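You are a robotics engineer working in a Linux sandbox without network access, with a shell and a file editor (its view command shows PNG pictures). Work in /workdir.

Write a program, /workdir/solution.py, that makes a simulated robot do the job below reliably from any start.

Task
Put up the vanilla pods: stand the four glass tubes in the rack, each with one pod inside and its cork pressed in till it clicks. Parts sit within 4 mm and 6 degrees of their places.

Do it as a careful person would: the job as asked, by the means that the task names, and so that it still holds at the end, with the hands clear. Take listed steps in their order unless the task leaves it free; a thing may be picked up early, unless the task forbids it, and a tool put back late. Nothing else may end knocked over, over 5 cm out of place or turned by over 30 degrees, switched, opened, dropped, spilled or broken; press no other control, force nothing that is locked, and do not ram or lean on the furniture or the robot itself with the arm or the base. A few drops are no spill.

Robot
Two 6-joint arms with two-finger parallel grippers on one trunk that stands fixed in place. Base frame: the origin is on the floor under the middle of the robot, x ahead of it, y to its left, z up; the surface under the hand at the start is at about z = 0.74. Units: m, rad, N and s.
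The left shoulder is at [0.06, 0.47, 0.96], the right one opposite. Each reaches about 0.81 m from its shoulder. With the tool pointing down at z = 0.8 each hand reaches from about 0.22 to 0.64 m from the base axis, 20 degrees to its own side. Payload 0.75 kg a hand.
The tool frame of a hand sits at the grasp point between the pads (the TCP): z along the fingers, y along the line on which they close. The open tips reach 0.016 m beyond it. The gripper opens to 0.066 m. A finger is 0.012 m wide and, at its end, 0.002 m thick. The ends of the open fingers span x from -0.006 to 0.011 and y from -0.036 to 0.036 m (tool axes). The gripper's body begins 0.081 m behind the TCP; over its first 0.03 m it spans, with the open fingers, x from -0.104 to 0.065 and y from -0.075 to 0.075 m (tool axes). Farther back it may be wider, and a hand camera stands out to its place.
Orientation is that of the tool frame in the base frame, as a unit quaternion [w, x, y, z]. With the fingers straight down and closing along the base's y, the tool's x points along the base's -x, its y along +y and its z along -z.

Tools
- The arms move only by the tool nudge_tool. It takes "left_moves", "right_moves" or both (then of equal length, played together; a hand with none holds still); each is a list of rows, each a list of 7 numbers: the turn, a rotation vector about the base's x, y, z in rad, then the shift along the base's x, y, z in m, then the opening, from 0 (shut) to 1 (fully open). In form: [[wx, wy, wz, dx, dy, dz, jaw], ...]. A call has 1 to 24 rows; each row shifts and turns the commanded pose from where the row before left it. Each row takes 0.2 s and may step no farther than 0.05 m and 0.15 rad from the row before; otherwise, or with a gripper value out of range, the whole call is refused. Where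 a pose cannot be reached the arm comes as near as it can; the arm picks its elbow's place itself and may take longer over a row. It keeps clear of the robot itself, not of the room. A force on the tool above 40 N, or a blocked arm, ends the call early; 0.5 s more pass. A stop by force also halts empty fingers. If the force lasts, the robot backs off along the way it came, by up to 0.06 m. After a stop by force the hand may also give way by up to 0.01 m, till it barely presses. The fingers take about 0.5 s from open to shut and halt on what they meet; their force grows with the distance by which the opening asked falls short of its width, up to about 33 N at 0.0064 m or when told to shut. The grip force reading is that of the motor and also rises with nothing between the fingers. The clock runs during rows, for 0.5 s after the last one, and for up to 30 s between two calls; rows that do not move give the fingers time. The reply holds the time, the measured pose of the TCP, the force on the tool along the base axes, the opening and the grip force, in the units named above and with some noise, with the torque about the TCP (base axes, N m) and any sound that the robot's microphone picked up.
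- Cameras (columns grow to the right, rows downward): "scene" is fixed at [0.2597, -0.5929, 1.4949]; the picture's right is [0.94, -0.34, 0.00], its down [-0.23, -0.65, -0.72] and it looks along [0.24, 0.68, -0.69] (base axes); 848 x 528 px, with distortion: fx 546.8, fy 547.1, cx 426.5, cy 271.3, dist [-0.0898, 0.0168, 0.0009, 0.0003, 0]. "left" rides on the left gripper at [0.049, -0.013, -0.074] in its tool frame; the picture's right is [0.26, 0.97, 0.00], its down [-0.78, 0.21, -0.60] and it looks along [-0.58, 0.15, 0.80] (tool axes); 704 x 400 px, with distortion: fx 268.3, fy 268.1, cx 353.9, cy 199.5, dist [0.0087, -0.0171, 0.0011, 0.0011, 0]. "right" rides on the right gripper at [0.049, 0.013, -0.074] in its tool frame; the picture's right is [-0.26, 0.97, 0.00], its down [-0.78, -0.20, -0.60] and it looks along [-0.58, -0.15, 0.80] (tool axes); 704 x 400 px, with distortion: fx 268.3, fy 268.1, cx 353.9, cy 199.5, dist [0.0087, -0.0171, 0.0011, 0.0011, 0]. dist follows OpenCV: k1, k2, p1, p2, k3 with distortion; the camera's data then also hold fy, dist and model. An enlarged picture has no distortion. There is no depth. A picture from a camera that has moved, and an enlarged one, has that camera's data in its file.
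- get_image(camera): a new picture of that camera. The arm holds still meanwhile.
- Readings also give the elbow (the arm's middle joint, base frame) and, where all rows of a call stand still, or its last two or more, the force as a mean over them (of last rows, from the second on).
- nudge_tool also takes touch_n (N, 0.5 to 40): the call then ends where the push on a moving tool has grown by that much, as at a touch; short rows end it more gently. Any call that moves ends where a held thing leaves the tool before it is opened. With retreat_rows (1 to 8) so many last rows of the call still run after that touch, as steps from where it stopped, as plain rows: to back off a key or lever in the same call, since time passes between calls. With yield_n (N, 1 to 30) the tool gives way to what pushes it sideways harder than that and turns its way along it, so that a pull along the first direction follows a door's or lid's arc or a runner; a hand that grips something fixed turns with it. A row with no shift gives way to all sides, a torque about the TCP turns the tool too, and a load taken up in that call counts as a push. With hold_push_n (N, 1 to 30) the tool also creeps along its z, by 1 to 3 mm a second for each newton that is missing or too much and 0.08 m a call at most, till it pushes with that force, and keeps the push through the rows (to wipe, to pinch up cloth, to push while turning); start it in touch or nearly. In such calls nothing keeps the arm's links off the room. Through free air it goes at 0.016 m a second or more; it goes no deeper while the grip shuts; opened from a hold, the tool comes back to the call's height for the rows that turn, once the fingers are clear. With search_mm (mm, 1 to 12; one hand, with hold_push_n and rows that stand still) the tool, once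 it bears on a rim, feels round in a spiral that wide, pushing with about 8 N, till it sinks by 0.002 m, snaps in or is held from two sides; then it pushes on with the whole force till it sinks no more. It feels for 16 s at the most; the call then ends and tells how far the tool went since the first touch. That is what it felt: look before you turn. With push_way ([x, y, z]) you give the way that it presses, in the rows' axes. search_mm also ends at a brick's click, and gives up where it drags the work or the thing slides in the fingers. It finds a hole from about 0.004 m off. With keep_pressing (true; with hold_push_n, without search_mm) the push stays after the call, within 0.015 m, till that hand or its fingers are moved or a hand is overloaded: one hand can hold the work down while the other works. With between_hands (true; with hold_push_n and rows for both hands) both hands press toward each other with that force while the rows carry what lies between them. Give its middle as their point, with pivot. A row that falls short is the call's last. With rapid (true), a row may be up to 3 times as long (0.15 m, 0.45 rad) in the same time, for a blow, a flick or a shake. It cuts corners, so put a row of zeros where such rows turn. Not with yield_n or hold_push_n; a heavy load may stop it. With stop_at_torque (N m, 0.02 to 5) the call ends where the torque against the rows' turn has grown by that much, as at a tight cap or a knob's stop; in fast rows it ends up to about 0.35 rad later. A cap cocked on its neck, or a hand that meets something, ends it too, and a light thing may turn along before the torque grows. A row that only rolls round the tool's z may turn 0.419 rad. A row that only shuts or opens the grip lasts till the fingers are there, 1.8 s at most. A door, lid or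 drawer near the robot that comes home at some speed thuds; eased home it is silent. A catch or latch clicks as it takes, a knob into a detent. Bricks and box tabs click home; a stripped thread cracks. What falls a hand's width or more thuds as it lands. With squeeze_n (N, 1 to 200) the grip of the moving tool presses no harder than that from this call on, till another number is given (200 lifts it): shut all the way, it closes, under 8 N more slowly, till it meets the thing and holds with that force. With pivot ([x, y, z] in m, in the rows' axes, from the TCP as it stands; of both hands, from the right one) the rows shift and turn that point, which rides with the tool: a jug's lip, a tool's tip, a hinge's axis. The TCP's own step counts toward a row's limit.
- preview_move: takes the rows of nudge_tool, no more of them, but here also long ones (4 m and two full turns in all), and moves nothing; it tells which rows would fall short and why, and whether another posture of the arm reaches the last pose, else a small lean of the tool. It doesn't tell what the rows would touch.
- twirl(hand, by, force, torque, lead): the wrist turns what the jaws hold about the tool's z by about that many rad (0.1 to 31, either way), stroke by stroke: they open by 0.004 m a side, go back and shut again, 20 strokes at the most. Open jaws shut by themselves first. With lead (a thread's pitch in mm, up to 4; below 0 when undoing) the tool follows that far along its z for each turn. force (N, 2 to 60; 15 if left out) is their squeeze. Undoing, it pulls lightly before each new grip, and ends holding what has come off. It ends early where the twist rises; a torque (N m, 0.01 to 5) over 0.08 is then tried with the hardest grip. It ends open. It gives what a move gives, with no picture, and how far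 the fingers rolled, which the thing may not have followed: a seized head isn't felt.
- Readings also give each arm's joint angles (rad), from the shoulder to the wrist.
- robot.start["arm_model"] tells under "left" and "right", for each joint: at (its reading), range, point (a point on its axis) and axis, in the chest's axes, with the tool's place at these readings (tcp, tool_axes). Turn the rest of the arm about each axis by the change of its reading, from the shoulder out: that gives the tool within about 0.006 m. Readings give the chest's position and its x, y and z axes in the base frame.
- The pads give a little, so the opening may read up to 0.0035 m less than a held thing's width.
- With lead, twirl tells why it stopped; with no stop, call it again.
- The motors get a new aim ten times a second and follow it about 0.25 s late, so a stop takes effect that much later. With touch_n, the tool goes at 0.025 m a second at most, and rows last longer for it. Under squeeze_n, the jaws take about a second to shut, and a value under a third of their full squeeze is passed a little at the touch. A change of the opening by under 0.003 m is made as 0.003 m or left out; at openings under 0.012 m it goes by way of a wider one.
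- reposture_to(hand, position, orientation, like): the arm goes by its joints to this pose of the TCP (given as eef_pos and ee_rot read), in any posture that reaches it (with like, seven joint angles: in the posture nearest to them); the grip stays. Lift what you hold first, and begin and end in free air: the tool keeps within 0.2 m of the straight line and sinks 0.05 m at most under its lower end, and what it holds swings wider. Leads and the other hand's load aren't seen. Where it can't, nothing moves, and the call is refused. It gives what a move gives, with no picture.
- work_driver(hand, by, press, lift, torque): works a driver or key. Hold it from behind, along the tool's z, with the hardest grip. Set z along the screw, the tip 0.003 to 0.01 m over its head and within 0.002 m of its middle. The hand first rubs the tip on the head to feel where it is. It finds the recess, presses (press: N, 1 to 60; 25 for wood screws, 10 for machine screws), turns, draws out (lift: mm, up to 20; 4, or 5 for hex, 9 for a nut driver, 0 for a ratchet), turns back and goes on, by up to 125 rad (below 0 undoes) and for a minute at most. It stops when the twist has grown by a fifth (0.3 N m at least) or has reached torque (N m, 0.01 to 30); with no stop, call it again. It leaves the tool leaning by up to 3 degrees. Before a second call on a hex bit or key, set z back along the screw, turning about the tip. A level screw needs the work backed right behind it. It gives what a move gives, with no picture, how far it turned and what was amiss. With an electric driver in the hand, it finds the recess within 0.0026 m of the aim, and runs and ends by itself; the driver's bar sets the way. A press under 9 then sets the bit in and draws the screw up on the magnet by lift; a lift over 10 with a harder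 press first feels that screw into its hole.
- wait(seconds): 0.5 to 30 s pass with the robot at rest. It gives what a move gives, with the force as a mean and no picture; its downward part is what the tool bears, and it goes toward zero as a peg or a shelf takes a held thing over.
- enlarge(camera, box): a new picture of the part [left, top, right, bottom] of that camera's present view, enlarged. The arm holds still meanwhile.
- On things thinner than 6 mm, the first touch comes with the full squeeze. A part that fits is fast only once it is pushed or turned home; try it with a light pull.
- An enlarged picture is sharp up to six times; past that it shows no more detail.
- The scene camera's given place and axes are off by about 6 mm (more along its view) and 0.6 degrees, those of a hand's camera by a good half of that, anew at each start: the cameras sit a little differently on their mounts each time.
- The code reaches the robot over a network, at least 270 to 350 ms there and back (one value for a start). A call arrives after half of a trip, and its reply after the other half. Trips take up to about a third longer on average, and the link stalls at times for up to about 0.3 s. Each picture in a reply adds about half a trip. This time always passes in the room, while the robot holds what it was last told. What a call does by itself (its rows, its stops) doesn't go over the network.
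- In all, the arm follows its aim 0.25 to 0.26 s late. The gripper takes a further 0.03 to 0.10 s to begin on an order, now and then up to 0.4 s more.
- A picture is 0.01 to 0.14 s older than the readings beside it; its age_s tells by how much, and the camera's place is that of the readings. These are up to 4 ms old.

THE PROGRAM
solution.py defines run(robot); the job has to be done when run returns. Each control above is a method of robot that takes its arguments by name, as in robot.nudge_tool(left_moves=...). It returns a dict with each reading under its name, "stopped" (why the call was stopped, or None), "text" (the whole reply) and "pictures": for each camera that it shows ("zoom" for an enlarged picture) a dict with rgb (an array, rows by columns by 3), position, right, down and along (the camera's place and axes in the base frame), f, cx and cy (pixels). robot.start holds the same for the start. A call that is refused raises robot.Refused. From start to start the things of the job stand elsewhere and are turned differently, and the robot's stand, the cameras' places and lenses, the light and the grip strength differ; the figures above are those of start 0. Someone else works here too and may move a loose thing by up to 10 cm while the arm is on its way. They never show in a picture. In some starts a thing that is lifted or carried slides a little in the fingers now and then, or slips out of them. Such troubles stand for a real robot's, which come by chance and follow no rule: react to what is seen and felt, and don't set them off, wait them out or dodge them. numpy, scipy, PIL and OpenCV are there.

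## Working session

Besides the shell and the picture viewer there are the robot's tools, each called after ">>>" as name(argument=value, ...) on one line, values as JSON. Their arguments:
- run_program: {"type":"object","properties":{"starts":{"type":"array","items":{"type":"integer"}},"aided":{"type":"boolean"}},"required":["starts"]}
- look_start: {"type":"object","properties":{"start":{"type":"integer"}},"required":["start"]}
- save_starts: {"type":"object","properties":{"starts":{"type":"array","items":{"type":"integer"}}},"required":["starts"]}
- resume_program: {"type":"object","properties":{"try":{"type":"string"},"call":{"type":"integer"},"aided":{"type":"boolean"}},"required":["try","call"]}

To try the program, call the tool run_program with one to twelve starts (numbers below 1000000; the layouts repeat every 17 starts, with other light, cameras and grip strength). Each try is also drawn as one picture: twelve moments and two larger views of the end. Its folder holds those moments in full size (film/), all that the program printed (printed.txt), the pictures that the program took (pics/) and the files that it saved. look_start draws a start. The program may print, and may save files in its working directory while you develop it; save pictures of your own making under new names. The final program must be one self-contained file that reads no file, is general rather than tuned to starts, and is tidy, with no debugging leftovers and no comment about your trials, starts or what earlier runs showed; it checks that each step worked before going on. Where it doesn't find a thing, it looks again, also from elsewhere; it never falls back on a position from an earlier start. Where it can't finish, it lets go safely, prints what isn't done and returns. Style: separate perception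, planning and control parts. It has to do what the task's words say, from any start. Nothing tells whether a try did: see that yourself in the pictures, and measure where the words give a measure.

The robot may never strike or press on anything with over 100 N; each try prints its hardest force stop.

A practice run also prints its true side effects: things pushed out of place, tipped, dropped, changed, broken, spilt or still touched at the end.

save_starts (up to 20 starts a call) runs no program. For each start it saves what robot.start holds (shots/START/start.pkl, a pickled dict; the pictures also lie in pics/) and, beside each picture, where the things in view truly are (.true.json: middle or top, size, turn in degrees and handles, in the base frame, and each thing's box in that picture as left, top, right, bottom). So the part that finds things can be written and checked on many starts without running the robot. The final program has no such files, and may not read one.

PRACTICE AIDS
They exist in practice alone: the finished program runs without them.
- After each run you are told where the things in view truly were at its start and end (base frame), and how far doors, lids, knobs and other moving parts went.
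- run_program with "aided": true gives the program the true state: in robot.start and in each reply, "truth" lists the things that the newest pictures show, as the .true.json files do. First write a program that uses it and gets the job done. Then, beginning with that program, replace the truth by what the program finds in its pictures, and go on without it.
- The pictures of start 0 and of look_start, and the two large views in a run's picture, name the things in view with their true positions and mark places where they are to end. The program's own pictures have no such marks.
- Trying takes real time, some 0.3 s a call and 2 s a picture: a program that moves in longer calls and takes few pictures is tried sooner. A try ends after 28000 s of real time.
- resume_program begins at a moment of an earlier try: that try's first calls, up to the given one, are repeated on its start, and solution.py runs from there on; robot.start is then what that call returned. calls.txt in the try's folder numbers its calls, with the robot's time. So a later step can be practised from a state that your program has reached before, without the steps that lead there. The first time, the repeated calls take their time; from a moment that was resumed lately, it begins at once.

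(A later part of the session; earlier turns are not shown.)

View /workdir/tmp/a.png

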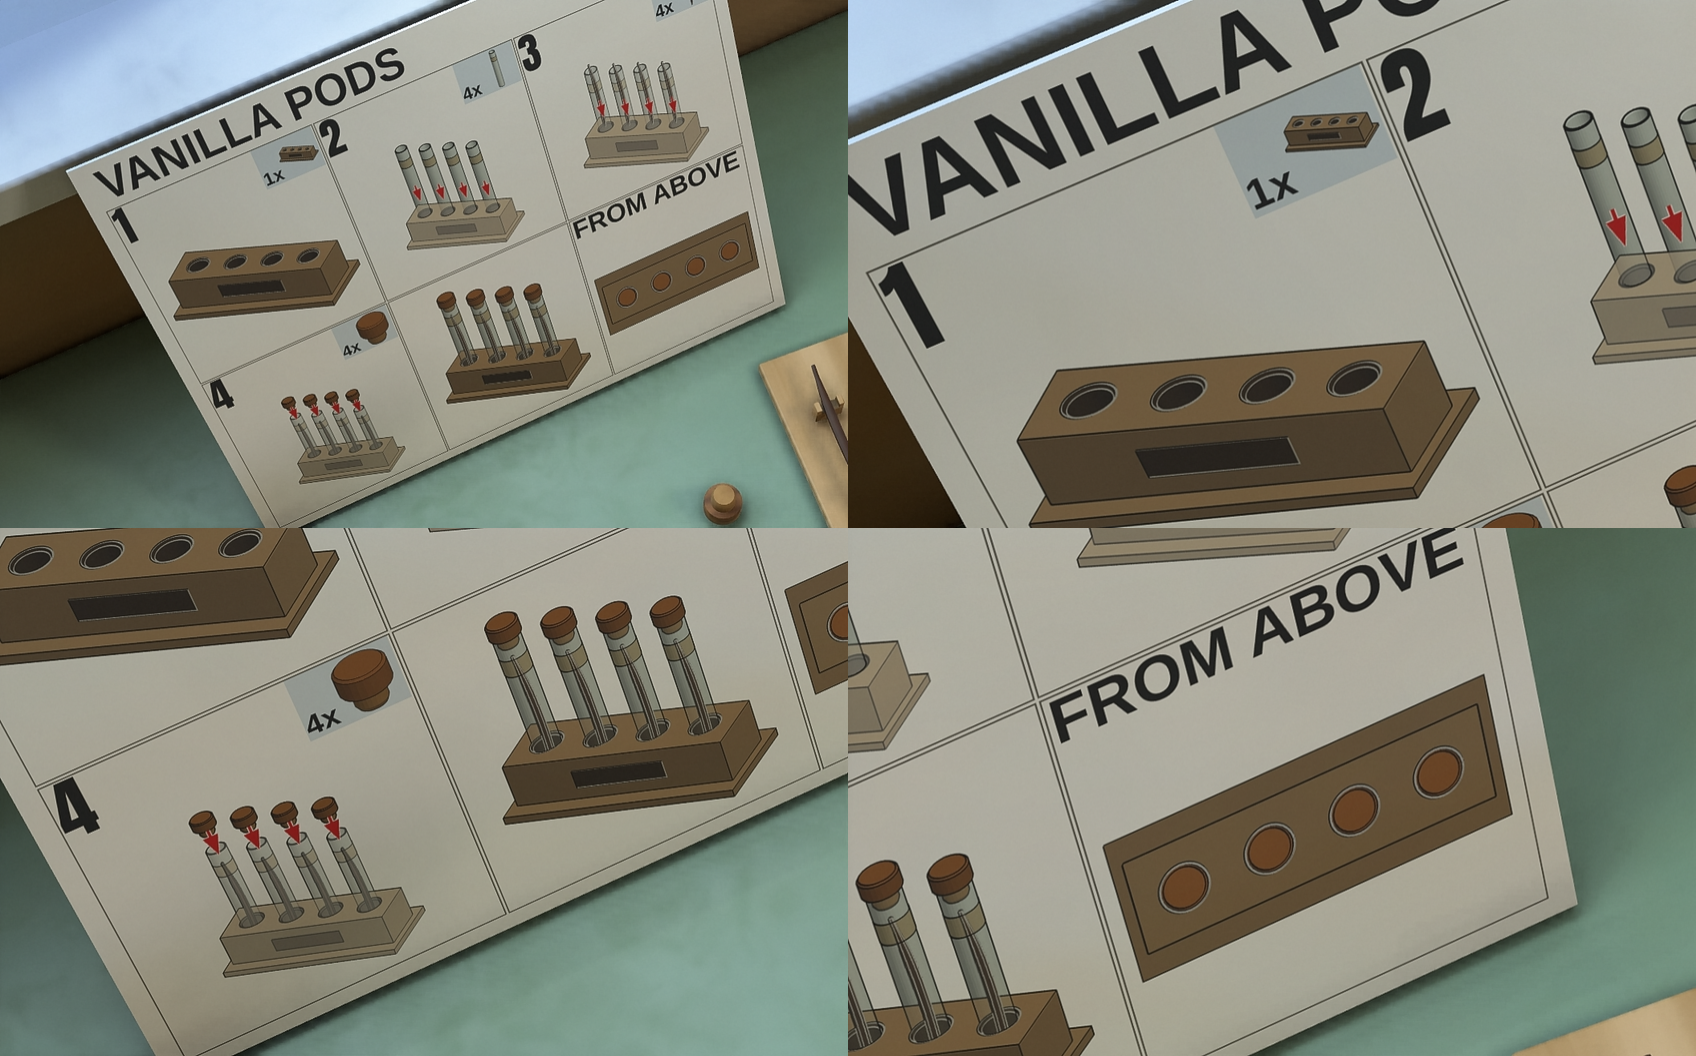

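View /workdir/tmp/b.png

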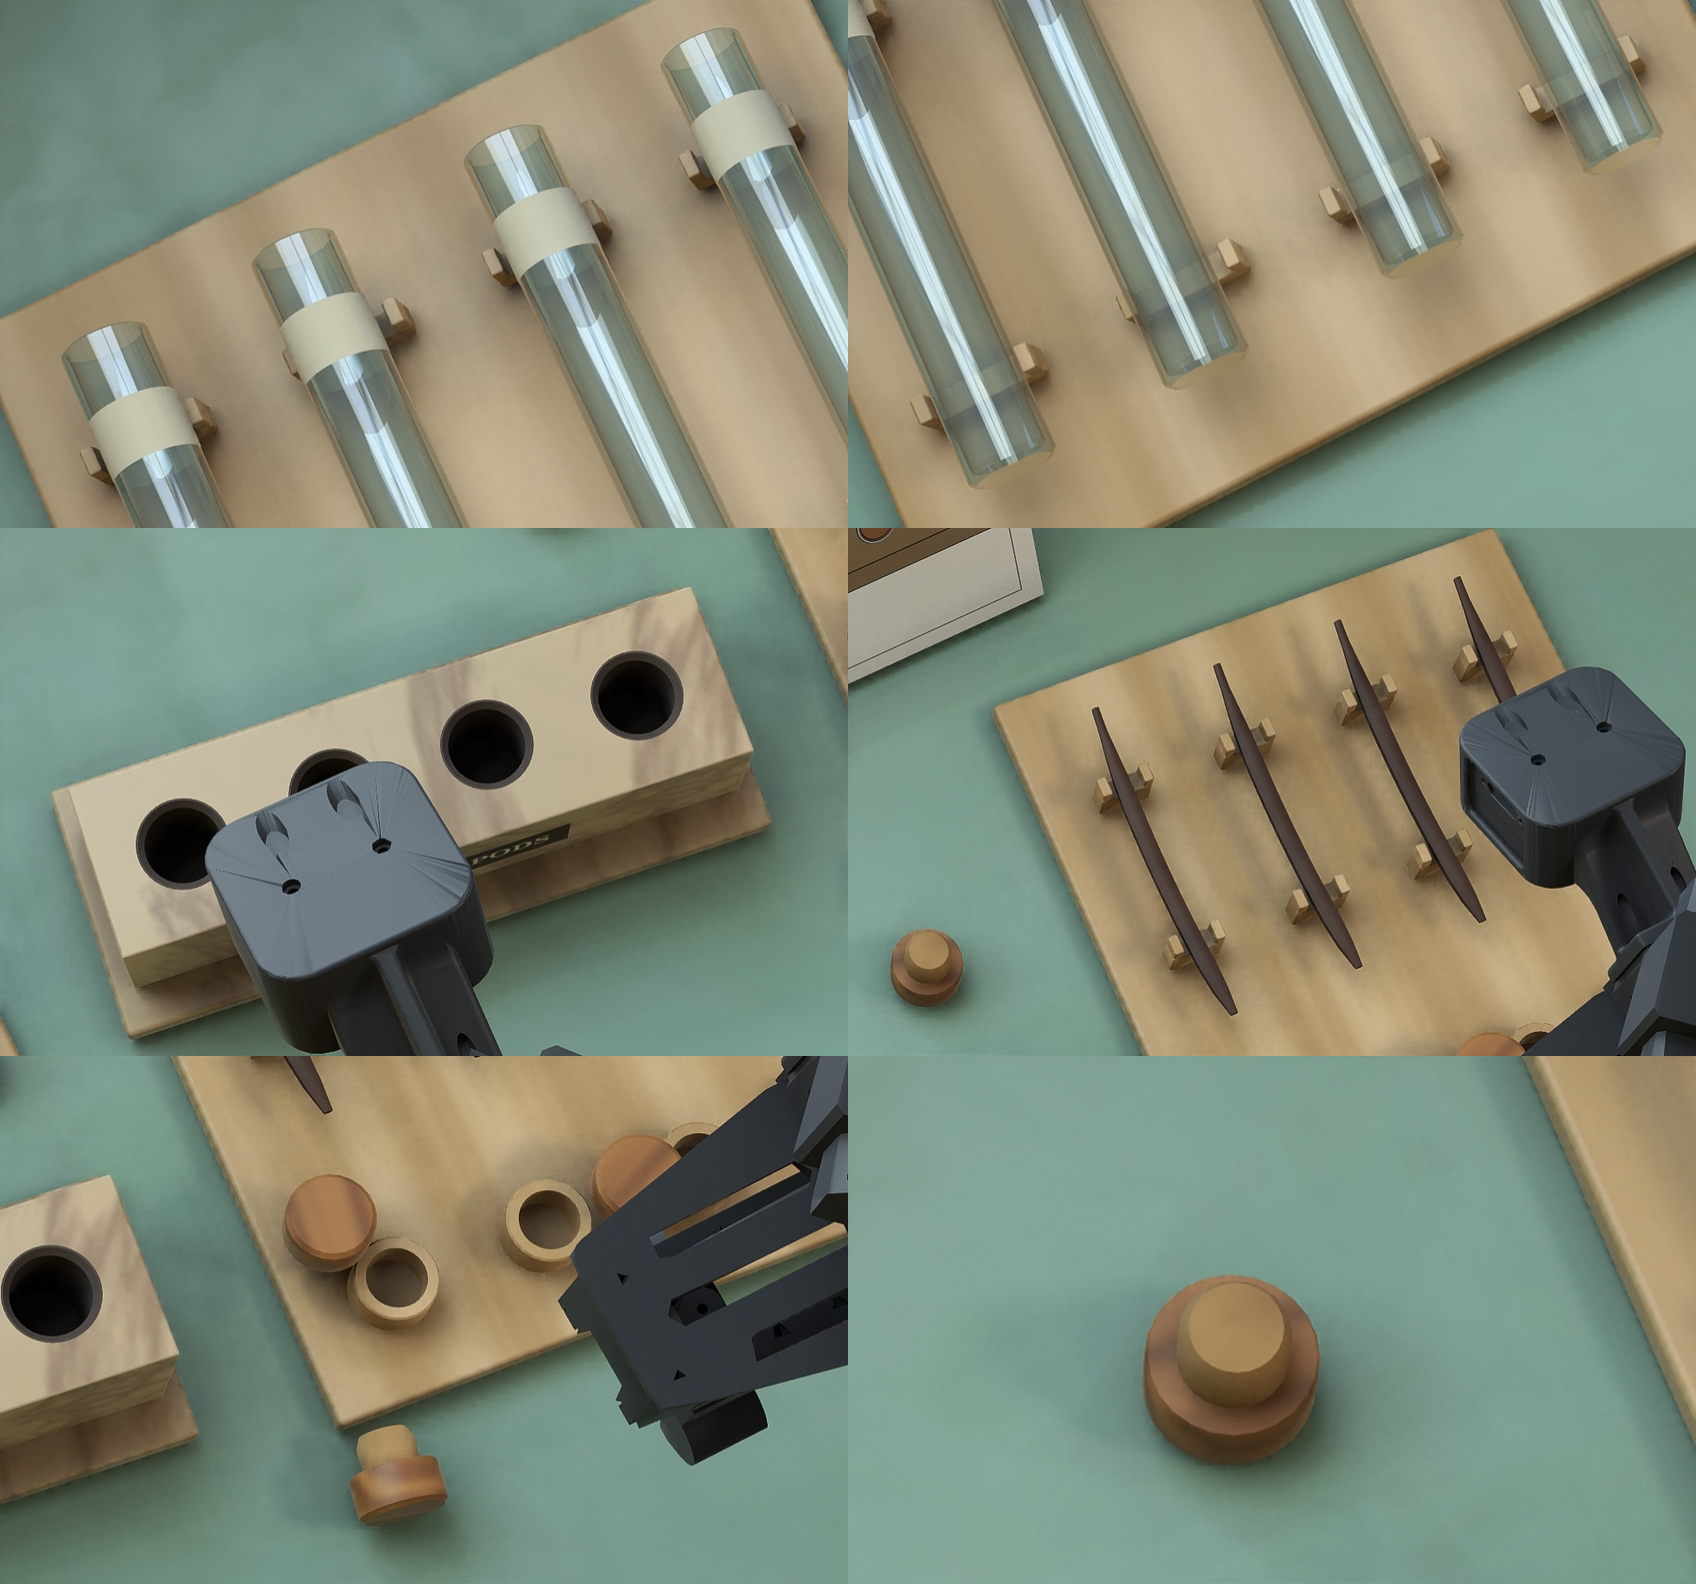

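```bash
cd /workdir; mkdir -p dev; cat > dev/util.py <<'E'
import numpy as np, json, pickle, cv2
from scipy.spatial.transform import Rotation as Rot
from scipy.optimize import least_squares
np.set_printoptions(precision=4,suppress=True,linewidth=170)
def camR(p): 
    R=np.array([p['right'],p['down'],p['along']],float).T
    u,s,vt=np.linalg.svd(R); return u@vt
def proj(p,X,R=None,t=None):
    R=camR(p) if R is None else R; t=np.array(p['position']) if t is None else t
    Y=(np.asarray(X,float)-t)@R; x=Y[...,0]/Y[...,2]; y=Y[...,1]/Y[...,2]
    if p.get('dist') is not None:
        k1,k2,p1,p2,k3=p['dist']; r2=x*x+y*y; g=1+k1*r2+k2*r2*r2+k3*r2**3
        x,y=x*g+2*p1*x*y+p2*(r2+2*x*x),y*g+p1*(r2+2*y*y)+2*p2*x*y
    return np.stack([p['f']*x+p['cx'],p.get('fy',p['f'])*y+p['cy']],-1)
def corners(t):
    R=Rot.from_euler('ZX',[t['yaw'],t['tilt']],degrees=True).as_matrix()
    s=np.array([[a,b,c] for a in(-.5,.5) for b in(-.5,.5) for c in(-.5,.5)])*t['size']
    return s@R.T+t['centre']
def boxpnp(p,things,W=None):
    th=[t for t in things if 'box' in t]
    R0=camR(p);t0=np.array(p['position'])
    def res(x):
        R=Rot.from_rotvec(x[:3]).as_matrix()@R0; out=[]
        for t in th:
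            uv=proj(p,corners(t),R,t0+x[3:]); out+=list(np.r_[uv.min(0),uv.max(0)]-t['box'])
        return np.array(out)
    s=least_squares(res,np.zeros(6),loss='soft_l1',f_scale=1.0)
    return s.x,np.median(np.abs(s.fun)),np.median(np.abs(res(np.zeros(6)))),len(th)
E
cat > dev/t1.py <<'E'
from util import *
for i in range(17):
    for c in ('scene','left','right'):
        p=json.load(open(f'../shots/{i}/pics/000_{c}.json')); T=json.load(open(f'../shots/{i}/pics/000_{c}.true.json'))['things']
        if len(T)<4: continue
        x,r,r0,n=boxpnp(p,T)
        print(i,c,n,'rot',np.degrees(x[:3]).round(1),'pos',(x[3:]*1e3).round(1),'res %.2f from %.2f'%(r,r0))
for i in (0,1,2):
    s=pickle.load(open(f'../shots/{i}/start.pkl','rb'))
    for h in('left','right'):
        m=s['arm_model'][h]; P=np.array(m['point']); print(h,np.linalg.norm(np.diff(np.vstack([P,m['tcp']]),axis=0),axis=1), s['pictures'][h]['f'])
E
cd dev; python3 t1.py
```

```text
0 scene 13 rot [-0.6 -3.5 -0.5] pos [-61.7   9.5  -4.5] res 0.91 from 3.39
0 left 5 rot [-3.2 -3.2 -1.8] pos [-27.1  14.7 -24.1] res 1.38 from 9.15
0 right 12 rot [-0.7  4.1 -0.1] pos [ 0.6  8.6 30.6] res 2.11 from 8.68
1 scene 13 rot [-1.5 -4.1 -0.6] pos [-97.4  21.3 -16.9] res 0.64 from 4.54
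1 left 7 rot [ 4.3 -7.   6.9] pos [-72.4 -63.6 -35.7] res 2.13 from 10.59
1 right 2 rot [-17.6   1.7  -2.6] pos [-53.5  74.3 174.3] res 0.16 from 10.32
2 scene 15 rot [ 0.2 -3.   0.1] pos [-40.1  10.1 -32.4] res 1.64 from 7.87
2 left 9 rot [-3.  -0.4  0.4] pos [-22.    8.8   0.4] res 4.08 from 14.12
2 right 14 rot [ 1.2  6.6 -3.4] pos [30.3 12.1 36.6] res 3.84 from 7.72
3 scene 15 rot [-1.1 -5.5 -0.3] pos [-82.9   8.1 -13.3] res 0.68 from 2.62
3 left 10 rot [ 0.9 -3.5 -1.2] pos [-25.5  -4.7 -12. ] res 5.60 from 7.21
3 right 14 rot [ 4.3  4.4 -2.1] pos [10.3  5.  21.6] res 4.08 from 13.78
4 scene 14 rot [-1.2 -5.1 -0.3] pos [-91.2   6.4 -13.4] res 1.74 from 3.68
4 left 9 rot [ 1.4 -1.5 -2.3] pos [-4.7 -6.6  2.3] res 1.19 from 8.08
4 right 15 rot [ 5.1  0.8 -1.4] pos [-17.7  -8.1  30.1] res 4.50 from 8.70
5 scene 15 rot [-1.5 -4.6 -0.2] pos [-116.5   42.8   -8.8] res 1.14 from 8.01
5 left 9 rot [ 1.  -1.2 -3.6] pos [-7.3 -0.8 -0.5] res 3.20 from 11.30
5 right 14 rot [ 2.3  3.  -4.8] pos [-4.  30.5 17.1] res 3.26 from 11.52
6 scene 13 rot [-0.9 -3.8 -0.5] pos [-72.2  19.2 -28.3] res 0.62 from 1.63
6 left 6 rot [0.3 0.2 2.1] pos [-39.8 -50.7   7.6] res 2.70 from 16.85
6 right 1 rot [  1.9 -21.2  20.6] pos [ 55.3  54.4 -97.4] res 0.95 from 11.35
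7 scene 13 rot [-0.8 -5.2 -0.2] pos [-161.6   21.6  -46.4] res 1.33 from 4.46
7 left 6 rot [-4.1 -2.7  0.4] pos [-37.2   1.5 -10.6] res 2.44 from 12.40
7 right 9 rot [-0.8 -2.2  5.5] pos [ -9.5 -28.4  33.1] res 0.95 from 14.50
8 scene 15 rot [-0.  -3.4 -0.2] pos [-54.7  -2.7 -17.3] res 0.96 from 2.67
8 left 10 rot [-1.1 -4.3  3.1] pos [-24.9 -13.4  -3.8] res 3.36 from 10.26
8 right 15 rot [ 3.6 -0.5 -7.4] pos [-20.2  25.4   5.3] res 3.64 from 9.34
9 scene 15 rot [-0.6 -6.3 -0.6] pos [-86.5   3.2 -22.3] res 0.78 from 5.03
9 left 11 rot [ 0.3 -2.1 -0.7] pos [-19.3  -6.7  -5. ] res 3.44 from 7.23
9 right 11 rot [1.  0.5 1.2] pos [-13.4 -20.   17. ] res 2.50 from 5.78
10 scene 14 rot [-0.7 -4.2 -0.6] pos [-96.5  -0.1 -18.3] res 0.59 from 2.77
10 left 7 rot [-1.8 -1.9  2.2] pos [-29.    0.5  -6.7] res 1.35 from 6.78
10 right 11 rot [6.4 3.2 1.9] pos [  2.  -37.3  -2.4] res 3.07 from 14.44
11 scene 15 rot [-0.8 -4.3 -0.7] pos [-101.6   20.6  -28.4] res 0.87 from 2.35
11 left 11 rot [-2.  -0.9  1.9] pos [-18.3  19.1 -19.5] res 3.68 from 14.65
11 right 15 rot [-0.9  2.3 -0.3] pos [14.3 30.  28.3] res 3.85 from 10.79
12 scene 14 rot [ 1.8 -3.2  1.2] pos [-66.2 -29.3 -11.2] res 1.30 from 6.33
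12 left 7 rot [-1.  -0.1 -0.7] pos [-21.4  16.7  -6.5] res 3.44 from 9.53
12 right 13 rot [ 1.9 -1.3 -0.1] pos [ -4.2 -13.2  10.7] res 3.00 from 6.78
13 scene 15 rot [-0.5 -4.8 -0.7] pos [-102.1   13.8  -26.4] res 0.89 from 2.24
13 left 9 rot [ 1.5 -1.4 -1.8] pos [-11.8  -9.   -3.4] res 2.52 from 7.55
13 right 15 rot [ 5.8  0.8 -2.8] pos [ -6.4 -11.7  12.7] res 3.37 from 9.12
14 scene 15 rot [-1.6 -5.7  0.2] pos [-159.6   32.8   -9.8] res 1.43 from 7.62
14 left 9 rot [ 3.2 -5.5  1.9] pos [-20.8 -15.  -13.4] res 2.22 from 13.74
14 right 11 rot [ 0.3  2.4 -0.4] pos [ 5.8  9.9 19.2] res 2.71 from 4.79
15 scene 14 rot [-1.  -4.8 -0.7] pos [-84.9  19.6  -9.8] res 0.70 from 5.34
15 left 10 rot [ 5.8 -1.1  3.1] pos [ -3.  -36.1  -7.9] res 3.33 from 9.46
15 right 9 rot [-8.2 -2.3 -7.8] pos [-294.2 -171.9  445.9] res 8.24 from 15.56
16 scene 15 rot [-0.1 -4.6 -0.6] pos [-50.1  10.4 -10. ] res 0.72 from 6.48
16 left 12 rot [ 1.6 -0.7  4.9] pos [-25.  -42.   -4.9] res 8.25 from 10.40
16 right 15 rot [-0.8 -0.2 -1.3] pos [-0.9  6.4 19.8] res 3.72 from 5.85
left [0.048  0.     0.3059 0.2    0.1    0.1047 0.095 ] 268.3
right [0.0481 0.     0.3058 0.2    0.1    0.1047 0.095 ] 268.3
left [0.0481 0.     0.3058 0.2001 0.1    0.1048 0.0949] 268.3
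right [0.048  0.     0.3059 0.2    0.1    0.1047 0.095 ] 268.3
left [0.0481 0.     0.3059 0.2    0.1    0.1048 0.0949] 268.3
right [0.048  0.     0.3058 0.2    0.1    0.1047 0.095 ] 268.3
```

```bash
cd /workdir/dev; cat >> util.py <<'E'
def ray(p,uv):
    uv=np.asarray(uv,float)
    if p.get('dist') is not None:
        K=np.array([[p['f'],0,p['cx']],[0,p.get('fy',p['f']),p['cy']],[0,0,1]])
        xy=cv2.undistortPoints(uv.reshape(-1,1,2),K,np.array(p['dist'],float)).reshape(uv.shape)
    else: xy=(uv-[p['cx'],p['cy']])/p['f']
    return np.concatenate([xy,np.ones(xy.shape[:-1]+(1,))],-1)@camR(p).T
def onz(p,uv,z):
    d=ray(p,uv); t=np.array(p['position']); return t+d*((z-t[2])/d[...,2])[...,None]
def ortho(p,img,c,yaw,half,z,res):
    a=np.radians(yaw); ex=np.array([np.cos(a),np.sin(a),0]); ey=np.array([-np.sin(a),np.cos(a),0])
    u=np.arange(-half[0],half[0],res); v=np.arange(half[1],-half[1],-res)
    X=np.array([c[0],c[1],z])+u[None,:,None]*ex+v[:,None,None]*ey
    uv=proj(p,X).astype(np.float32)
    return cv2.remap(img,uv[...,0],uv[...,1],cv2.INTER_LINEAR)
E
cat > t2.py <<'E'
from util import *
d='../runs/003_start12/pics/'
L=lambda n:json.load(open(d+n+'_zoom.json'))
p=L('008')
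X=onz(p,[[692,60],[753,222],[128,430],[70,260]],0.798); print('top',X,np.linalg.norm(X-np.roll(X,1,0),axis=1))
X=onz(p,[[637,167],[486,216],[182,316]],0.798); print(X,np.linalg.norm(np.diff(X,axis=0),axis=1))
X=onz(p,[[590,167],[684,167],[597,167],[677,167]],0.798); print('hole',np.linalg.norm(X[0]-X[1]),np.linalg.norm(X[2]-X[3]))
p=L('012')
X=onz(p,[[1143-848,1365-1056],[1321-848,1365-1056]],0.753); print('head',np.linalg.norm(X[0]-X[1]))
X=onz(p,[[1177-848,1350-1056],[1290-848,1350-1056]],0.76); print('plug',np.linalg.norm(X[0]-X[1]))
X=onz(p,[[1188-848,1328-1056],[1284-848,1328-1056]],0.766); print('tip',np.linalg.norm(X[0]-X[1]))
p=L('010')
X=onz(p,[[505,166],[592,166],[519,166],[578,166]],0.76); print('ring',np.linalg.norm(X[0]-X[1]),np.linalg.norm(X[2]-X[3]))
p=L('009')
X=onz(p,[[1096-848,708-528],[1233-848,1015-528]],0.764); print('pod',X,np.linalg.norm(X[0]-X[1]))
o=ortho(p,cv2.imread(d+'009_zoom.png'),X.mean(0),-5,(0.08,0.02),0.764,0.0001)
p=L('005'); o2=ortho(p,cv2.imread(d+'005_zoom.png'),(0.591,0.387),1,(0.1,0.03),0.767,0.000125)
cv2.imwrite('../tmp/a.png',np.vstack([o,o2[:,:1600]]))
E
python3 t2.py
cd ..; cat > solution.py <<'E'
import numpy as np
def run(robot):
    def show(r,tag):
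        print(tag,r['t'],r.get('left_eef_pos'),r.get('left_ee_rot'),r.get('left_ft_force'),r.get('left_gripper_width'),r.get('left_finger_force'),r['stopped'],list(r.get('pictures',{})))
    show(robot.start,'s')
    r=robot.nudge_tool(left_moves=[[0,0,0,0,0,0,1]]*2); show(r,'zero'); print(r['text'])
    for k in range(3):
        r=robot.nudge_tool(left_moves=[[0,0,0,0,0,0,1]]*2); show(r,'zero')
    for k in range(3):
        r=robot.nudge_tool(left_moves=[[0,0,0,0.04,0,-0.03,1]]); show(r,'+40,0,-30')
    for k in range(6):
        r=robot.nudge_tool(left_moves=[[0,0,0,0.002,0,0,1]]); show(r,'+2x')
    for k in range(6):
        r=robot.nudge_tool(left_moves=[[0,0,0,-0.002,0,0,1]]); show(r,'-2x')
    for k in range(6):
        r=robot.nudge_tool(left_moves=[[0,0,0,0,0,0.002,1]]); show(r,'+2z')
    for k in range(6):
        r=robot.nudge_tool(left_moves=[[0,0,0,0,0,-0.002,1]]); show(r,'-2z')
    for k in range(6):
        r=robot.nudge_tool(left_moves=[[0,0,0,0,0.002,0,1]]); show(r,'+2y')
    for k in range(6):
        r=robot.nudge_tool(left_moves=[[0,0,0,0,-0.002,0,1]]); show(r,'-2y')
    r=robot.wait(seconds=1); show(r,'wait')
    r=robot.get_image(camera='left'); print(r['text'],r.keys())
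    for j in (0.6,0.3,0):
        r=robot.nudge_tool(left_moves=[[0,0,0,0,0,0,j]]); show(r,'jaw')
        r=robot.get_image(camera='left')
    r=robot.enlarge(camera='left',box=[250,40,450,200]); print({k:(v if k!='rgb' else v.shape) for k,v in r['pictures']['zoom'].items()})
    r=robot.preview_move(left_moves=[[0,0,0,0.3,0,0,1]]); print(r)
E
```

```text
top [[ 0.5473 -0.0485  0.798 ]
 [ 0.4892 -0.0393  0.798 ]
 [ 0.5202  0.1723  0.798 ]
 [ 0.5796  0.1643  0.798 ]] [0.2152 0.0588 0.2138 0.06  ]
[[ 0.5231 -0.0146  0.798 ]
 [ 0.5309  0.0371  0.798 ]
 [ 0.5461  0.1402  0.798 ]] [0.0524 0.1042]
hole 0.030801896448664743 0.02621437995630985
head 0.028415824326692513
plug 0.01792871272140779
tip 0.01515670539415339
ring 0.027205488028029447 0.018449698777628656
pod [[ 0.6793 -0.1427  0.764 ]
 [ 0.5432 -0.1269  0.764 ]] 0.13706122396491996
```

>>> run_program(starts=[12])

```text
start 12: the program ran to its end; ended at 55 s after 53 calls; force stops 0; side effects: none; picture: runs/004_start12/film.png
truly, at the start (base frame, m): tube rack middle [0.529, 0.074, 0.769], turned -98.0 degrees; glass tube middle [0.59, 0.443, 0.767], turned 91.0 degrees; glass tube middle [0.591, 0.387, 0.767], turned 91.0 degrees; glass tube middle [0.593, 0.323, 0.767], turned 91.0 degrees; glass tube middle [0.594, 0.263, 0.767], turned 91.0 degrees; whole vanilla pod middle [0.608, -0.12, 0.764], turned 85.0 degrees; whole vanilla pod middle [0.603, -0.172, 0.764], turned 85.0 degrees; whole vanilla pod middle [0.599, -0.224, 0.764], turned 85.0 degrees; whole vanilla pod middle [0.594, -0.275, 0.764], turned 85.0 degrees; cork middle [0.507, -0.097, 0.762], turned -11.0 degrees; cork middle [0.476, -0.19, 0.762], turned 112.0 degrees; cork middle [0.614, -0.024, 0.753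], turned 78.0 degrees; cork middle [0.431, -0.08, 0.754], turned 77.0 degrees; pod board middle [0.566, -0.195, 0.753], turned -95.0 degrees
truly, at the end (base frame, m): tube rack middle [0.529, 0.074, 0.769], turned -98.0 degrees; glass tube middle [0.59, 0.443, 0.767], turned 91.0 degrees; glass tube middle [0.591, 0.387, 0.767], turned 91.0 degrees; glass tube middle [0.593, 0.323, 0.767], turned 91.0 degrees; glass tube middle [0.594, 0.263, 0.767], turned 91.0 degrees; whole vanilla pod middle [0.608, -0.12, 0.764], turned 85.0 degrees; whole vanilla pod middle [0.603, -0.172, 0.764], turned 85.0 degrees; whole vanilla pod middle [0.599, -0.224, 0.764], turned 85.0 degrees; whole vanilla pod middle [0.594, -0.275, 0.764], turned 85.0 degrees; cork middle [0.507, -0.097, 0.762], turned -11.0 degrees; cork middle [0.476, -0.19, 0.762], turned 112.0 degrees; cork middle [0.614, -0.024, 0.753], turned 78.0 degrees; cork middle [0.431, -0.08, 0.754], turned 77.0 degrees; pod board middle [0.566, -0.195, 0.753], turned -95.0 degrees; tube board middle [0.592, 0.355, 0.751], turned -89.0 degrees; vanilla leaflet middle [0.833, 0.07, 0.873], turned -90.0 degrees
0.012, 0.002, 1.0, 0.01] [13.4, -11.9, 2.2] 0.0659 0.1 None []
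-2z 32.4 [0.4438, 0.1423, 0.9543] [-0.012, 0.001, 1.0, 0.011] [14.4, -12.3, 2.5] 0.0659 0.0 None []
-2z 33.5 [0.4437, 0.1425, 0.9523] [-0.012, 0.001, 1.0, 0.011] [13.9, -11.6, 2.0] 0.0659 0.1 None []
+2y 34.5 [0.443, 0.143, 0.9505] [-0.013, 0.001, 1.0, 0.011] [15.9, -14.9, 1.9] 0.0659 0.0 None []
+2y 35.5 [0.4422, 0.1439, 0.9507] [-0.013, 0.002, 1.0, 0.011] [16.1, -14.3, 1.9] 0.0659 0.1 None []
+2y 36.6 [0.4424, 0.1465, 0.9505] [-0.013, 0.002, 1.0, 0.011] [15.3, -14.1, 0.9] 0.0659 0.1 None []
+2y 37.7 [0.4419, 0.1482, 0.9511] [-0.013, 0.002, 1.0, 0.011] [16.4, -13.6, 1.6] 0.0659 0.0 None []
+2y 38.8 [0.4417, 0.1509, 0.9507] [-0.014, 0.002, 1.0, 0.012] [16.0, -12.8, 1.1] 0.0659 0.1 None []
+2y 39.8 [0.4421, 0.1537, 0.9508] [-0.013, 0.001, 1.0, 0.011] [15.0, -14.3, 0.7] 0.0659 0.0 None []
-2y 40.9 [0.442, 0.1537, 0.9509] [-0.013, 0.001, 1.0, 0.01] [2.2, -1.4, -4.0] 0.0659 0.0 None []
-2y 41.9 [0.442, 0.151, 0.9538] [-0.011, 0.002, 1.0, 0.009] [-4.4, 3.5, -5.7] 0.0659 0.1 None []
-2y 43.0 [0.4429, 0.1493, 0.9571] [-0.008, 0.002, 1.0, 0.006] [-8.2, 7.1, -4.6] 0.0659 0.1 None []
-2y 44.0 [0.4433, 0.1466, 0.9613] [-0.004, 0.002, 1.0, 0.004] [-11.1, 10.4, -3.2] 0.0659 0.1 None []
-2y 45.1 [0.4435, 0.1451, 0.9611] [-0.004, 0.002, 1.0, 0.004] [-12.3, 11.3, -3.8] 0.0659 0.0 None []
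-2y 46.1 [0.4427, 0.1444, 0.9615] [-0.004, 0.002, 1.0, 0.004] [-12.7, 10.9, -3.0] 0.0659 0.0 None []
wait 48.0 [0.4428, 0.1443, 0.9616] [-0.003, 0.002, 1.0, 0.004] [-11.4, 9.6, -3.8] 0.0659 0.0 None []
taken dict_keys(['stopped', 'text', 'taken', 'pictures'])
jaw 49.7 [0.443, 0.1432, 0.9609] [-0.003, 0.002, 1.0, 0.004] [-9.1, 8.4, -2.7] 0.0401 0.2 None []
jaw 51.4 [0.4428, 0.1429, 0.9609] [-0.003, 0.002, 1.0, 0.004] [-4.3, 4.4, 0.0] 0.0199 0.0 None []
jaw 53.2 [0.4431, 0.1432, 0.9609] [-0.003, 0.002, 1.0, 0.004] [-9.1, 7.3, -1.9] 0.0 24.1 None []
{'position': array([0.3959, 0.1298, 1.0358]), 'right': array([-0.2527,  0.9674,  0.0101]), 'down': array([0.7802, 0.1976, 0.5935]), 'along': array([ 0.5722,  0.1578, -0.8048]), 'f': 662.9, 'cx': 362.1, 'cy': 395.5, 'age_s': 0.021, 'rgb': (397, 704, 3)}
{'stopped': None, 'text': 'left hand would fall short: row 1 (row 1: the arm is stretched; short by 0.218 m and 0.0 rad; no clear posture reaches the last pose from here)', 'left hand would fall short': 'row 1 (row 1: the arm is stretched; short by 0.218 m and 0.0 rad; no clear posture reaches the last pose from here)', 'pictures': {}}
```

```bash
cd /workdir; cat runs/004*/printed.txt | cut -c1-600; ls runs/004*/pics
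```

```text
s 0.0 [0.3237, 0.1408, 1.0513] [-0.004, 0.002, 1.0, 0.005] [1.3, 0.6, 0.3] 0.0659 0.0 None ['scene', 'right', 'left']
zero 1.2 [0.3237, 0.1408, 1.0512] [-0.004, 0.002, 1.0, 0.005] [3.0, -3.4, 3.0] 0.0659 0.1 None []
t: 1.2
left_eef_pos: [0.3237, 0.1408, 1.0512]
left_ee_rot: [-0.004, 0.002, 1.0, 0.005]
left_ft_force: [3.0, -3.4, 3.0]
left_mean force: [2.99, -3.5, 3.09]
left_moment: [0.1, 0.06, 0.03]
left_gripper_width: 0.0659
left_finger_force: 0.1
left_joint angles: [0.895, 0.223, 0.0, 1.309, 0.0, 1.623, 0.892]
left_elbow: [0.1381, 0.373, 1.239]
right_eef_pos: [0.394, -0.1345, 0.9713]
right_ee_rot: [-0.005, -0.003, 1.0, -0.005]
right_ft_force: [-4.1, -4.9, -3.6]
right_mean force: [-5.5, -5.32, -3.11]
right_moment: [0.37, -0.19, -0.01]
right_gripper_width: 0.0659
right_finger_force: 0.0
right_joint angles: [0.787, 0.428, 0.0, 1.267, 0.0, 1.463, 0.782]
right_elbow: [0.186, -0.343, 1.2079]
left joints allow a turn about the tool's z of: [3.84, -2.094]
chest position: [-0.0001, 0.0001, 0.9599]
chest axes: [[1.0, 0.0, 0.0], [0.0, 1.0, 0.0], [0.0, 0.0, 1.0]]
zero 2.4 [0.3237, 0.1409, 1.0511] [-0.004, 0.002, 1.0, 0.006] [3.1, -4.0, 2.2] 0.0659 0.0 None []
zero 3.7 [0.3237, 0.1409, 1.0511] [-0.004, 0.002, 1.0, 0.006] [1.9, -2.7, 1.8] 0.0659 0.1 None []
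zero 5.0 [0.3236, 0.141, 1.051] [-0.004, 0.001, 1.0, 0.006] [1.2, -2.7, 1.1] 0.0659 0.1 None []
+40,0,-30 6.1 [0.3606, 0.1427, 1.0219] [-0.006, -0.001, 1.0, 0.007] [-7.9, 8.3, -3.1] 0.0659 0.0 None []
+40,0,-30 7.1 [0.401, 0.1418, 0.9914] [-0.006, -0.002, 1.0, 0.007] [-9.8, 8.8, -3.1] 0.0659 0.1 None []
+40,0,-30 8.2 [0.4408, 0.1428, 0.9613] [-0.008, -0.002, 1.0, 0.007] [-10.3, 10.1, -1.9] 0.0659 0.0 None []
+2x 9.2 [0.4434, 0.1407, 0.9617] [-0.005, 0.001, 1.0, 0.004] [-14.0, 10.6, -3.4] 0.0659 0.0 None []
+2x 10.2 [0.4455, 0.1405, 0.9614] [-0.003, 0.002, 1.0, 0.003] [-12.6, 10.8, -3.5] 0.0659 0.2 None []
+2x 11.3 [0.4473, 0.1412, 0.9608] [-0.004, 0.002, 1.0, 0.003] [-13.3, 11.4, -2.8] 0.0659 0.2 None []
+2x 12.4 [0.4492, 0.1405, 0.9604] [-0.004, 0.002, 1.0, 0.003] [-13.9, 11.3, -3.7] 0.0659 0.0 None []
+2x 13.4 [0.4512, 0.1405, 0.9611] [-0.004, 0.002, 1.0, 0.003] [-13.1, 11.2, -4.4] 0.0659 0.0 None []
+2x 14.5 [0.4531, 0.1414, 0.9609] [-0.004, 0.002, 1.0, 0.003] [-13.8, 10.4, -4.4] 0.0659 0.1 None []
-2x 15.5 [0.4533, 0.1413, 0.9609] [-0.004, 0.002, 1.0, 0.003] [1.0, -1.0, 1.5] 0.0659 0.0 None []
-2x 16.6 [0.4522, 0.1418, 0.9587] [-0.007, 0.002, 1.0, 0.006] [8.1, -6.1, 4.5] 0.0659 0.0 None []
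-2x 17.6 [0.4498, 0.1425, 0.9553] [-0.01, 0.002, 1.0, 0.009] [12.7, -10.0, 3.1] 0.0659 0.1 None []
-2x 18.7 [0.4482, 0.1418, 0.9529] [-0.011, 0.002, 1.0, 0.01] [14.2, -11.4, 1.6] 0.0659 0.0 None []
-2x 19.7 [0.4466, 0.1426, 0.9501] [-0.014, 0.002, 1.0, 0.011] [17.6, -13.5, 0.6] 0.0659 0.0 None []
-2x 20.8 [0.4448, 0.1421, 0.9496] [-0.013, 0.002, 1.0, 0.011] [16.7, -13.5, 1.0] 0.0659 0.0 None []
+2z 21.9 [0.4445, 0.142, 0.9506] [-0.012, 0.001, 1.0, 0.01] [11.5, -9.8, -2.1] 0.0659 0.2 None []
+2z 22.9 [0.4441, 0.1423, 0.9509] [-0.013, 0.001, 1.0, 0.012] [6.1, -4.8, -3.6] 0.0659 0.0 None []
+2z 24.0 [0.4435, 0.1428, 0.9529] [-0.015, 0.001, 1.0, 0.012] [2.4, -1.2, -6.2] 0.0659 0.0 None []
+2z 25.1 [0.4433, 0.1431, 0.9536] [-0.015, 0.001, 1.0, 0.013] [2.8, -1.8, -8.4] 0.0659 0.0 None []
+2z 26.1 [0.4437, 0.1428, 0.9567] [-0.014, 0.001, 1.0, 0.012] [0.1, -0.8, -5.8] 0.0659 0.0 None []
+2z 27.2 [0.4434, 0.1429, 0.958] [-0.015, 0.001, 1.0, 0.013] [2.1, -1.9, -7.4] 0.0659 0.0 None []
-2z 28.2 [0.4435, 0.1429, 0.9584] [-0.015, 0.001, 1.0, 0.012] [13.1, -10.8, 0.2] 0.0659 0.0 None []
-2z 29.2 [0.4443, 0.1421, 0.9581] [-0.012, 0.001, 1.0, 0.011] [14.7, -11.9, 2.6] 0.0659 0.1 None []
-2z 30.3 [0.4441, 0.1423, 0.9565] [-0.012, 0.001, 1.0, 0.011] [15.7, -12.4, 1.7] 0.0659 0.1 None []
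-2z 31.3 [0.4444, 0.1421, 0.9566] [-0.012, 0.002, 1.0, 0.01] [13.4, -11.9, 2.2] 0.0659 0.1 None []
-2z 32.4 [0.4438, 0.1423, 0.9543] [-0.012, 0.001, 1.0, 0.011] [14.4, -12.3, 2.5] 0.0659 0.0 None []
-2z 33.5 [0.4437, 0.1425, 0.9523] [-0.012, 0.001, 1.0, 0.011] [13.9, -11.6, 2.0] 0.0659 0.1 None []
+2y 34.5 [0.443, 0.143, 0.9505] [-0.013, 0.001, 1.0, 0.011] [15.9, -14.9, 1.9] 0.0659 0.0 None []
+2y 35.5 [0.4422, 0.1439, 0.9507] [-0.013, 0.002, 1.0, 0.011] [16.1, -14.3, 1.9] 0.0659 0.1 None []
+2y 36.6 [0.4424, 0.1465, 0.9505] [-0.013, 0.002, 1.0, 0.011] [15.3, -14.1, 0.9] 0.0659 0.1 None []
+2y 37.7 [0.4419, 0.1482, 0.9511] [-0.013, 0.002, 1.0, 0.011] [16.4, -13.6, 1.6] 0.0659 0.0 None []
+2y 38.8 [0.4417, 0.1509, 0.9507] [-0.014, 0.002, 1.0, 0.012] [16.0, -12.8, 1.1] 0.0659 0.1 None []
+2y 39.8 [0.4421, 0.1537, 0.9508] [-0.013, 0.001, 1.0, 0.011] [15.0, -14.3, 0.7] 0.0659 0.0 None []
-2y 40.9 [0.442, 0.1537, 0.9509] [-0.013, 0.001, 1.0, 0.01] [2.2, -1.4, -4.0] 0.0659 0.0 None []
-2y 41.9 [0.442, 0.151, 0.9538] [-0.011, 0.002, 1.0, 0.009] [-4.4, 3.5, -5.7] 0.0659 0.1 None []
-2y 43.0 [0.4429, 0.1493, 0.9571] [-0.008, 0.002, 1.0, 0.006] [-8.2, 7.1, -4.6] 0.0659 0.1 None []
-2y 44.0 [0.4433, 0.1466, 0.9613] [-0.004, 0.002, 1.0, 0.004] [-11.1, 10.4, -3.2] 0.0659 0.1 None []
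-2y 45.1 [0.4435, 0.1451, 0.9611] [-0.004, 0.002, 1.0, 0.004] [-12.3, 11.3, -3.8] 0.0659 0.0 None []
-2y 46.1 [0.4427, 0.1444, 0.9615] [-0.004, 0.002, 1.0, 0.004] [-12.7, 10.9, -3.0] 0.0659 0.0 None []
wait 48.0 [0.4428, 0.1443, 0.9616] [-0.003, 0.002, 1.0, 0.004] [-11.4, 9.6, -3.8] 0.0659 0.0 None []
taken dict_keys(['stopped', 'text', 'taken', 'pictures'])
jaw 49.7 [0.443, 0.1432, 0.9609] [-0.003, 0.002, 1.0, 0.004] [-9.1, 8.4, -2.7] 0.0401 0.2 None []
jaw 51.4 [0.4428, 0.1429, 0.9609] [-0.003, 0.002, 1.0, 0.004] [-4.3, 4.4, 0.0] 0.0199 0.0 None []
jaw 53.2 [0.4431, 0.1432, 0.9609] [-0.003, 0.002, 1.0, 0.004] [-9.1, 7.3, -1.9] 0.0 24.1 None []
{'position': array([0.3959, 0.1298, 1.0358]), 'right': array([-0.2527,  0.9674,  0.0101]), 'down': array([0.7802, 0.1976, 0.5935]), 'along': array([ 0.5722,  0.1578, -0.8048]), 'f': 662.9, 'cx': 362.1, 'cy': 395.5, 'age_s': 0.021, 'rgb': (397, 704, 3)}
{'stopped': None, 'text': 'left hand would fall short: row 1 (row 1: the arm is stretched; short by 0.218 m and 0.0 rad; no clear posture reaches the last pose from here)', 'left hand would fall short': 'row 1 (row 1: the arm is stretched; short by 0.218 m and 0.0 rad; no clear posture reaches the last pose from here)', 'pictures': {}}
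000_left.json
000_left.png
000_right.json
000_right.png
000_scene.json
000_scene.png
054_left.json
054_left.png
056_left.json
056_left.png
058_left.json
058_left.png
061_left.json
061_left.png
062_zoom.json
062_zoom.png
```

View /workdir/tmp/a.png

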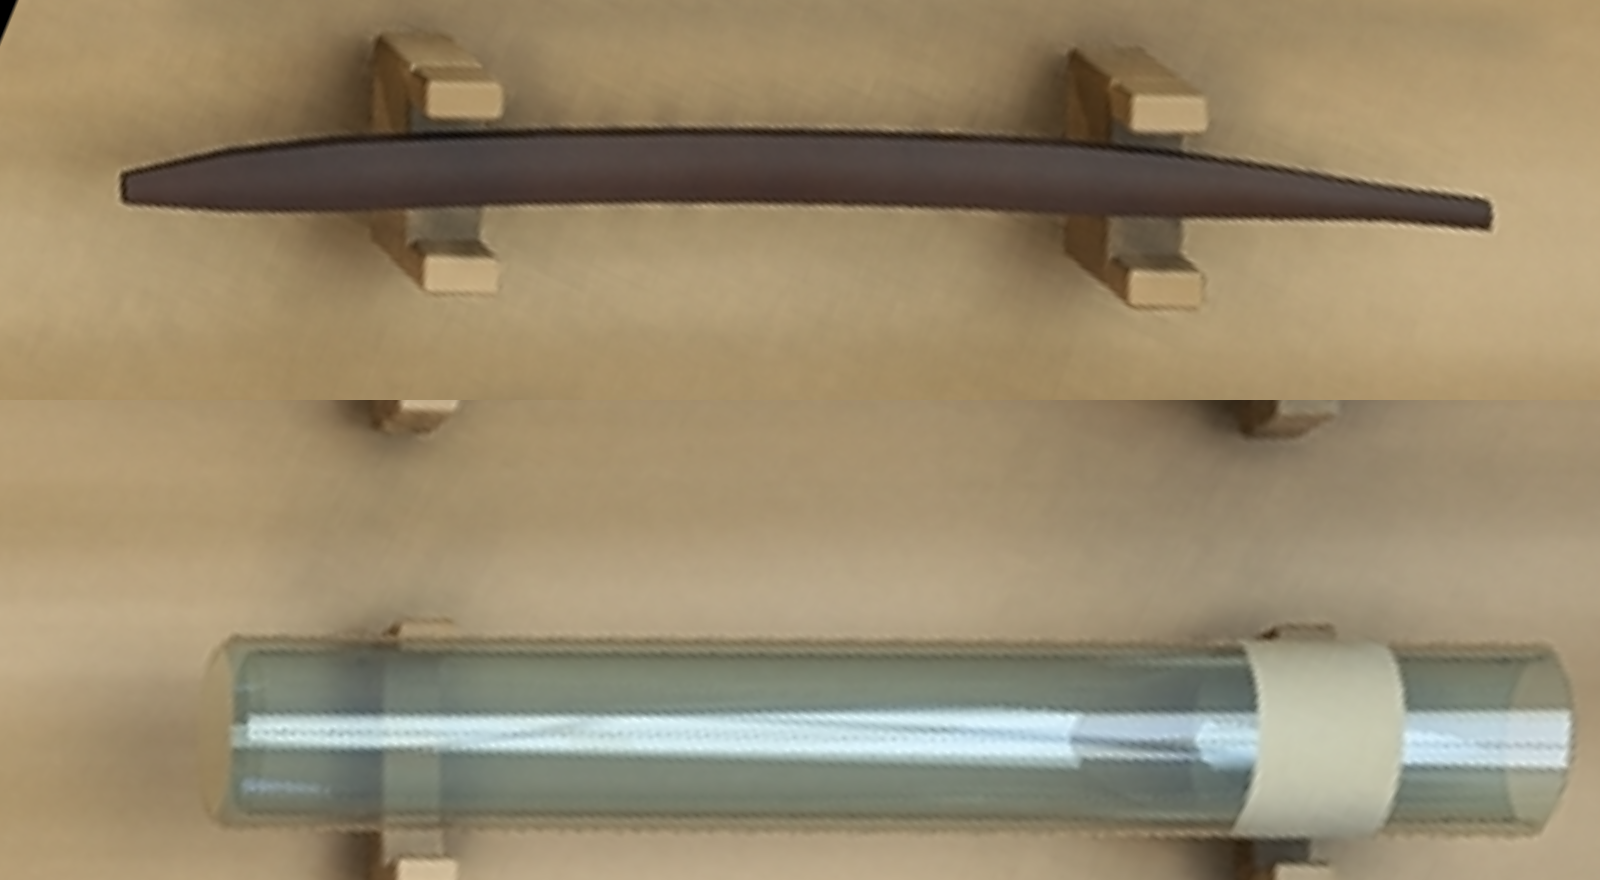

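```bash
cd /workdir; python3 -c "
import cv2,numpy as np
d='runs/004_start12/pics/'
ims=[cv2.resize(cv2.imread(d+x+'.png'),(704,400)) for x in ('054_left','058_left','061_left','062_zoom')]
cv2.imwrite('tmp/a.png',np.vstack([np.hstack(ims[0:2]),np.hstack(ims[2:4])]))
"; ls -l --time-style=full-iso runs/004_start12 runs/004_start12/film | head -20
```

```text
runs/004_start12:
total 1344
-rw-r--r-- 1 agent agent    1085 1970-01-01 00:00:00.000000000 +0000 calls.txt
drwxr-xr-x 2 agent agent    4096 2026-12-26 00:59:47.147887354 +0000 film
-rw-r--r-- 1 agent agent 1351556 1970-01-01 00:00:00.000000000 +0000 film.png
drwxr-xr-x 2 agent agent    4096 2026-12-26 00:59:35.879949659 +0000 pics
-rw-r--r-- 1 agent agent    6304 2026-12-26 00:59:36.571887829 +0000 printed.txt
-rw-r--r-- 1 agent agent    1613 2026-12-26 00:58:19.982208473 +0000 solution.py

runs/004_start12/film:
total 3144
-rw-r--r-- 1 agent agent 275357 1970-01-01 00:00:00.000000000 +0000 00_0s.png
-rw-r--r-- 1 agent agent 269447 1970-01-01 00:00:00.000000000 +0000 01_5s.png
-rw-r--r-- 1 agent agent 264900 1970-01-01 00:00:00.000000000 +0000 02_10s.png
-rw-r--r-- 1 agent agent 264320 1970-01-01 00:00:00.000000000 +0000 03_16s.png
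-rw-r--r-- 1 agent agent 264890 1970-01-01 00:00:00.000000000 +0000 04_21s.png
-rw-r--r-- 1 agent agent 264847 1970-01-01 00:00:00.000000000 +0000 05_26s.png
-rw-r--r-- 1 agent agent 264825 1970-01-01 00:00:00.000000000 +0000 06_31s.png
-rw-r--r-- 1 agent agent 264722 1970-01-01 00:00:00.000000000 +0000 07_37s.png
-rw-r--r-- 1 agent agent 264589 1970-01-01 00:00:00.000000000 +0000 08_42s.png
```

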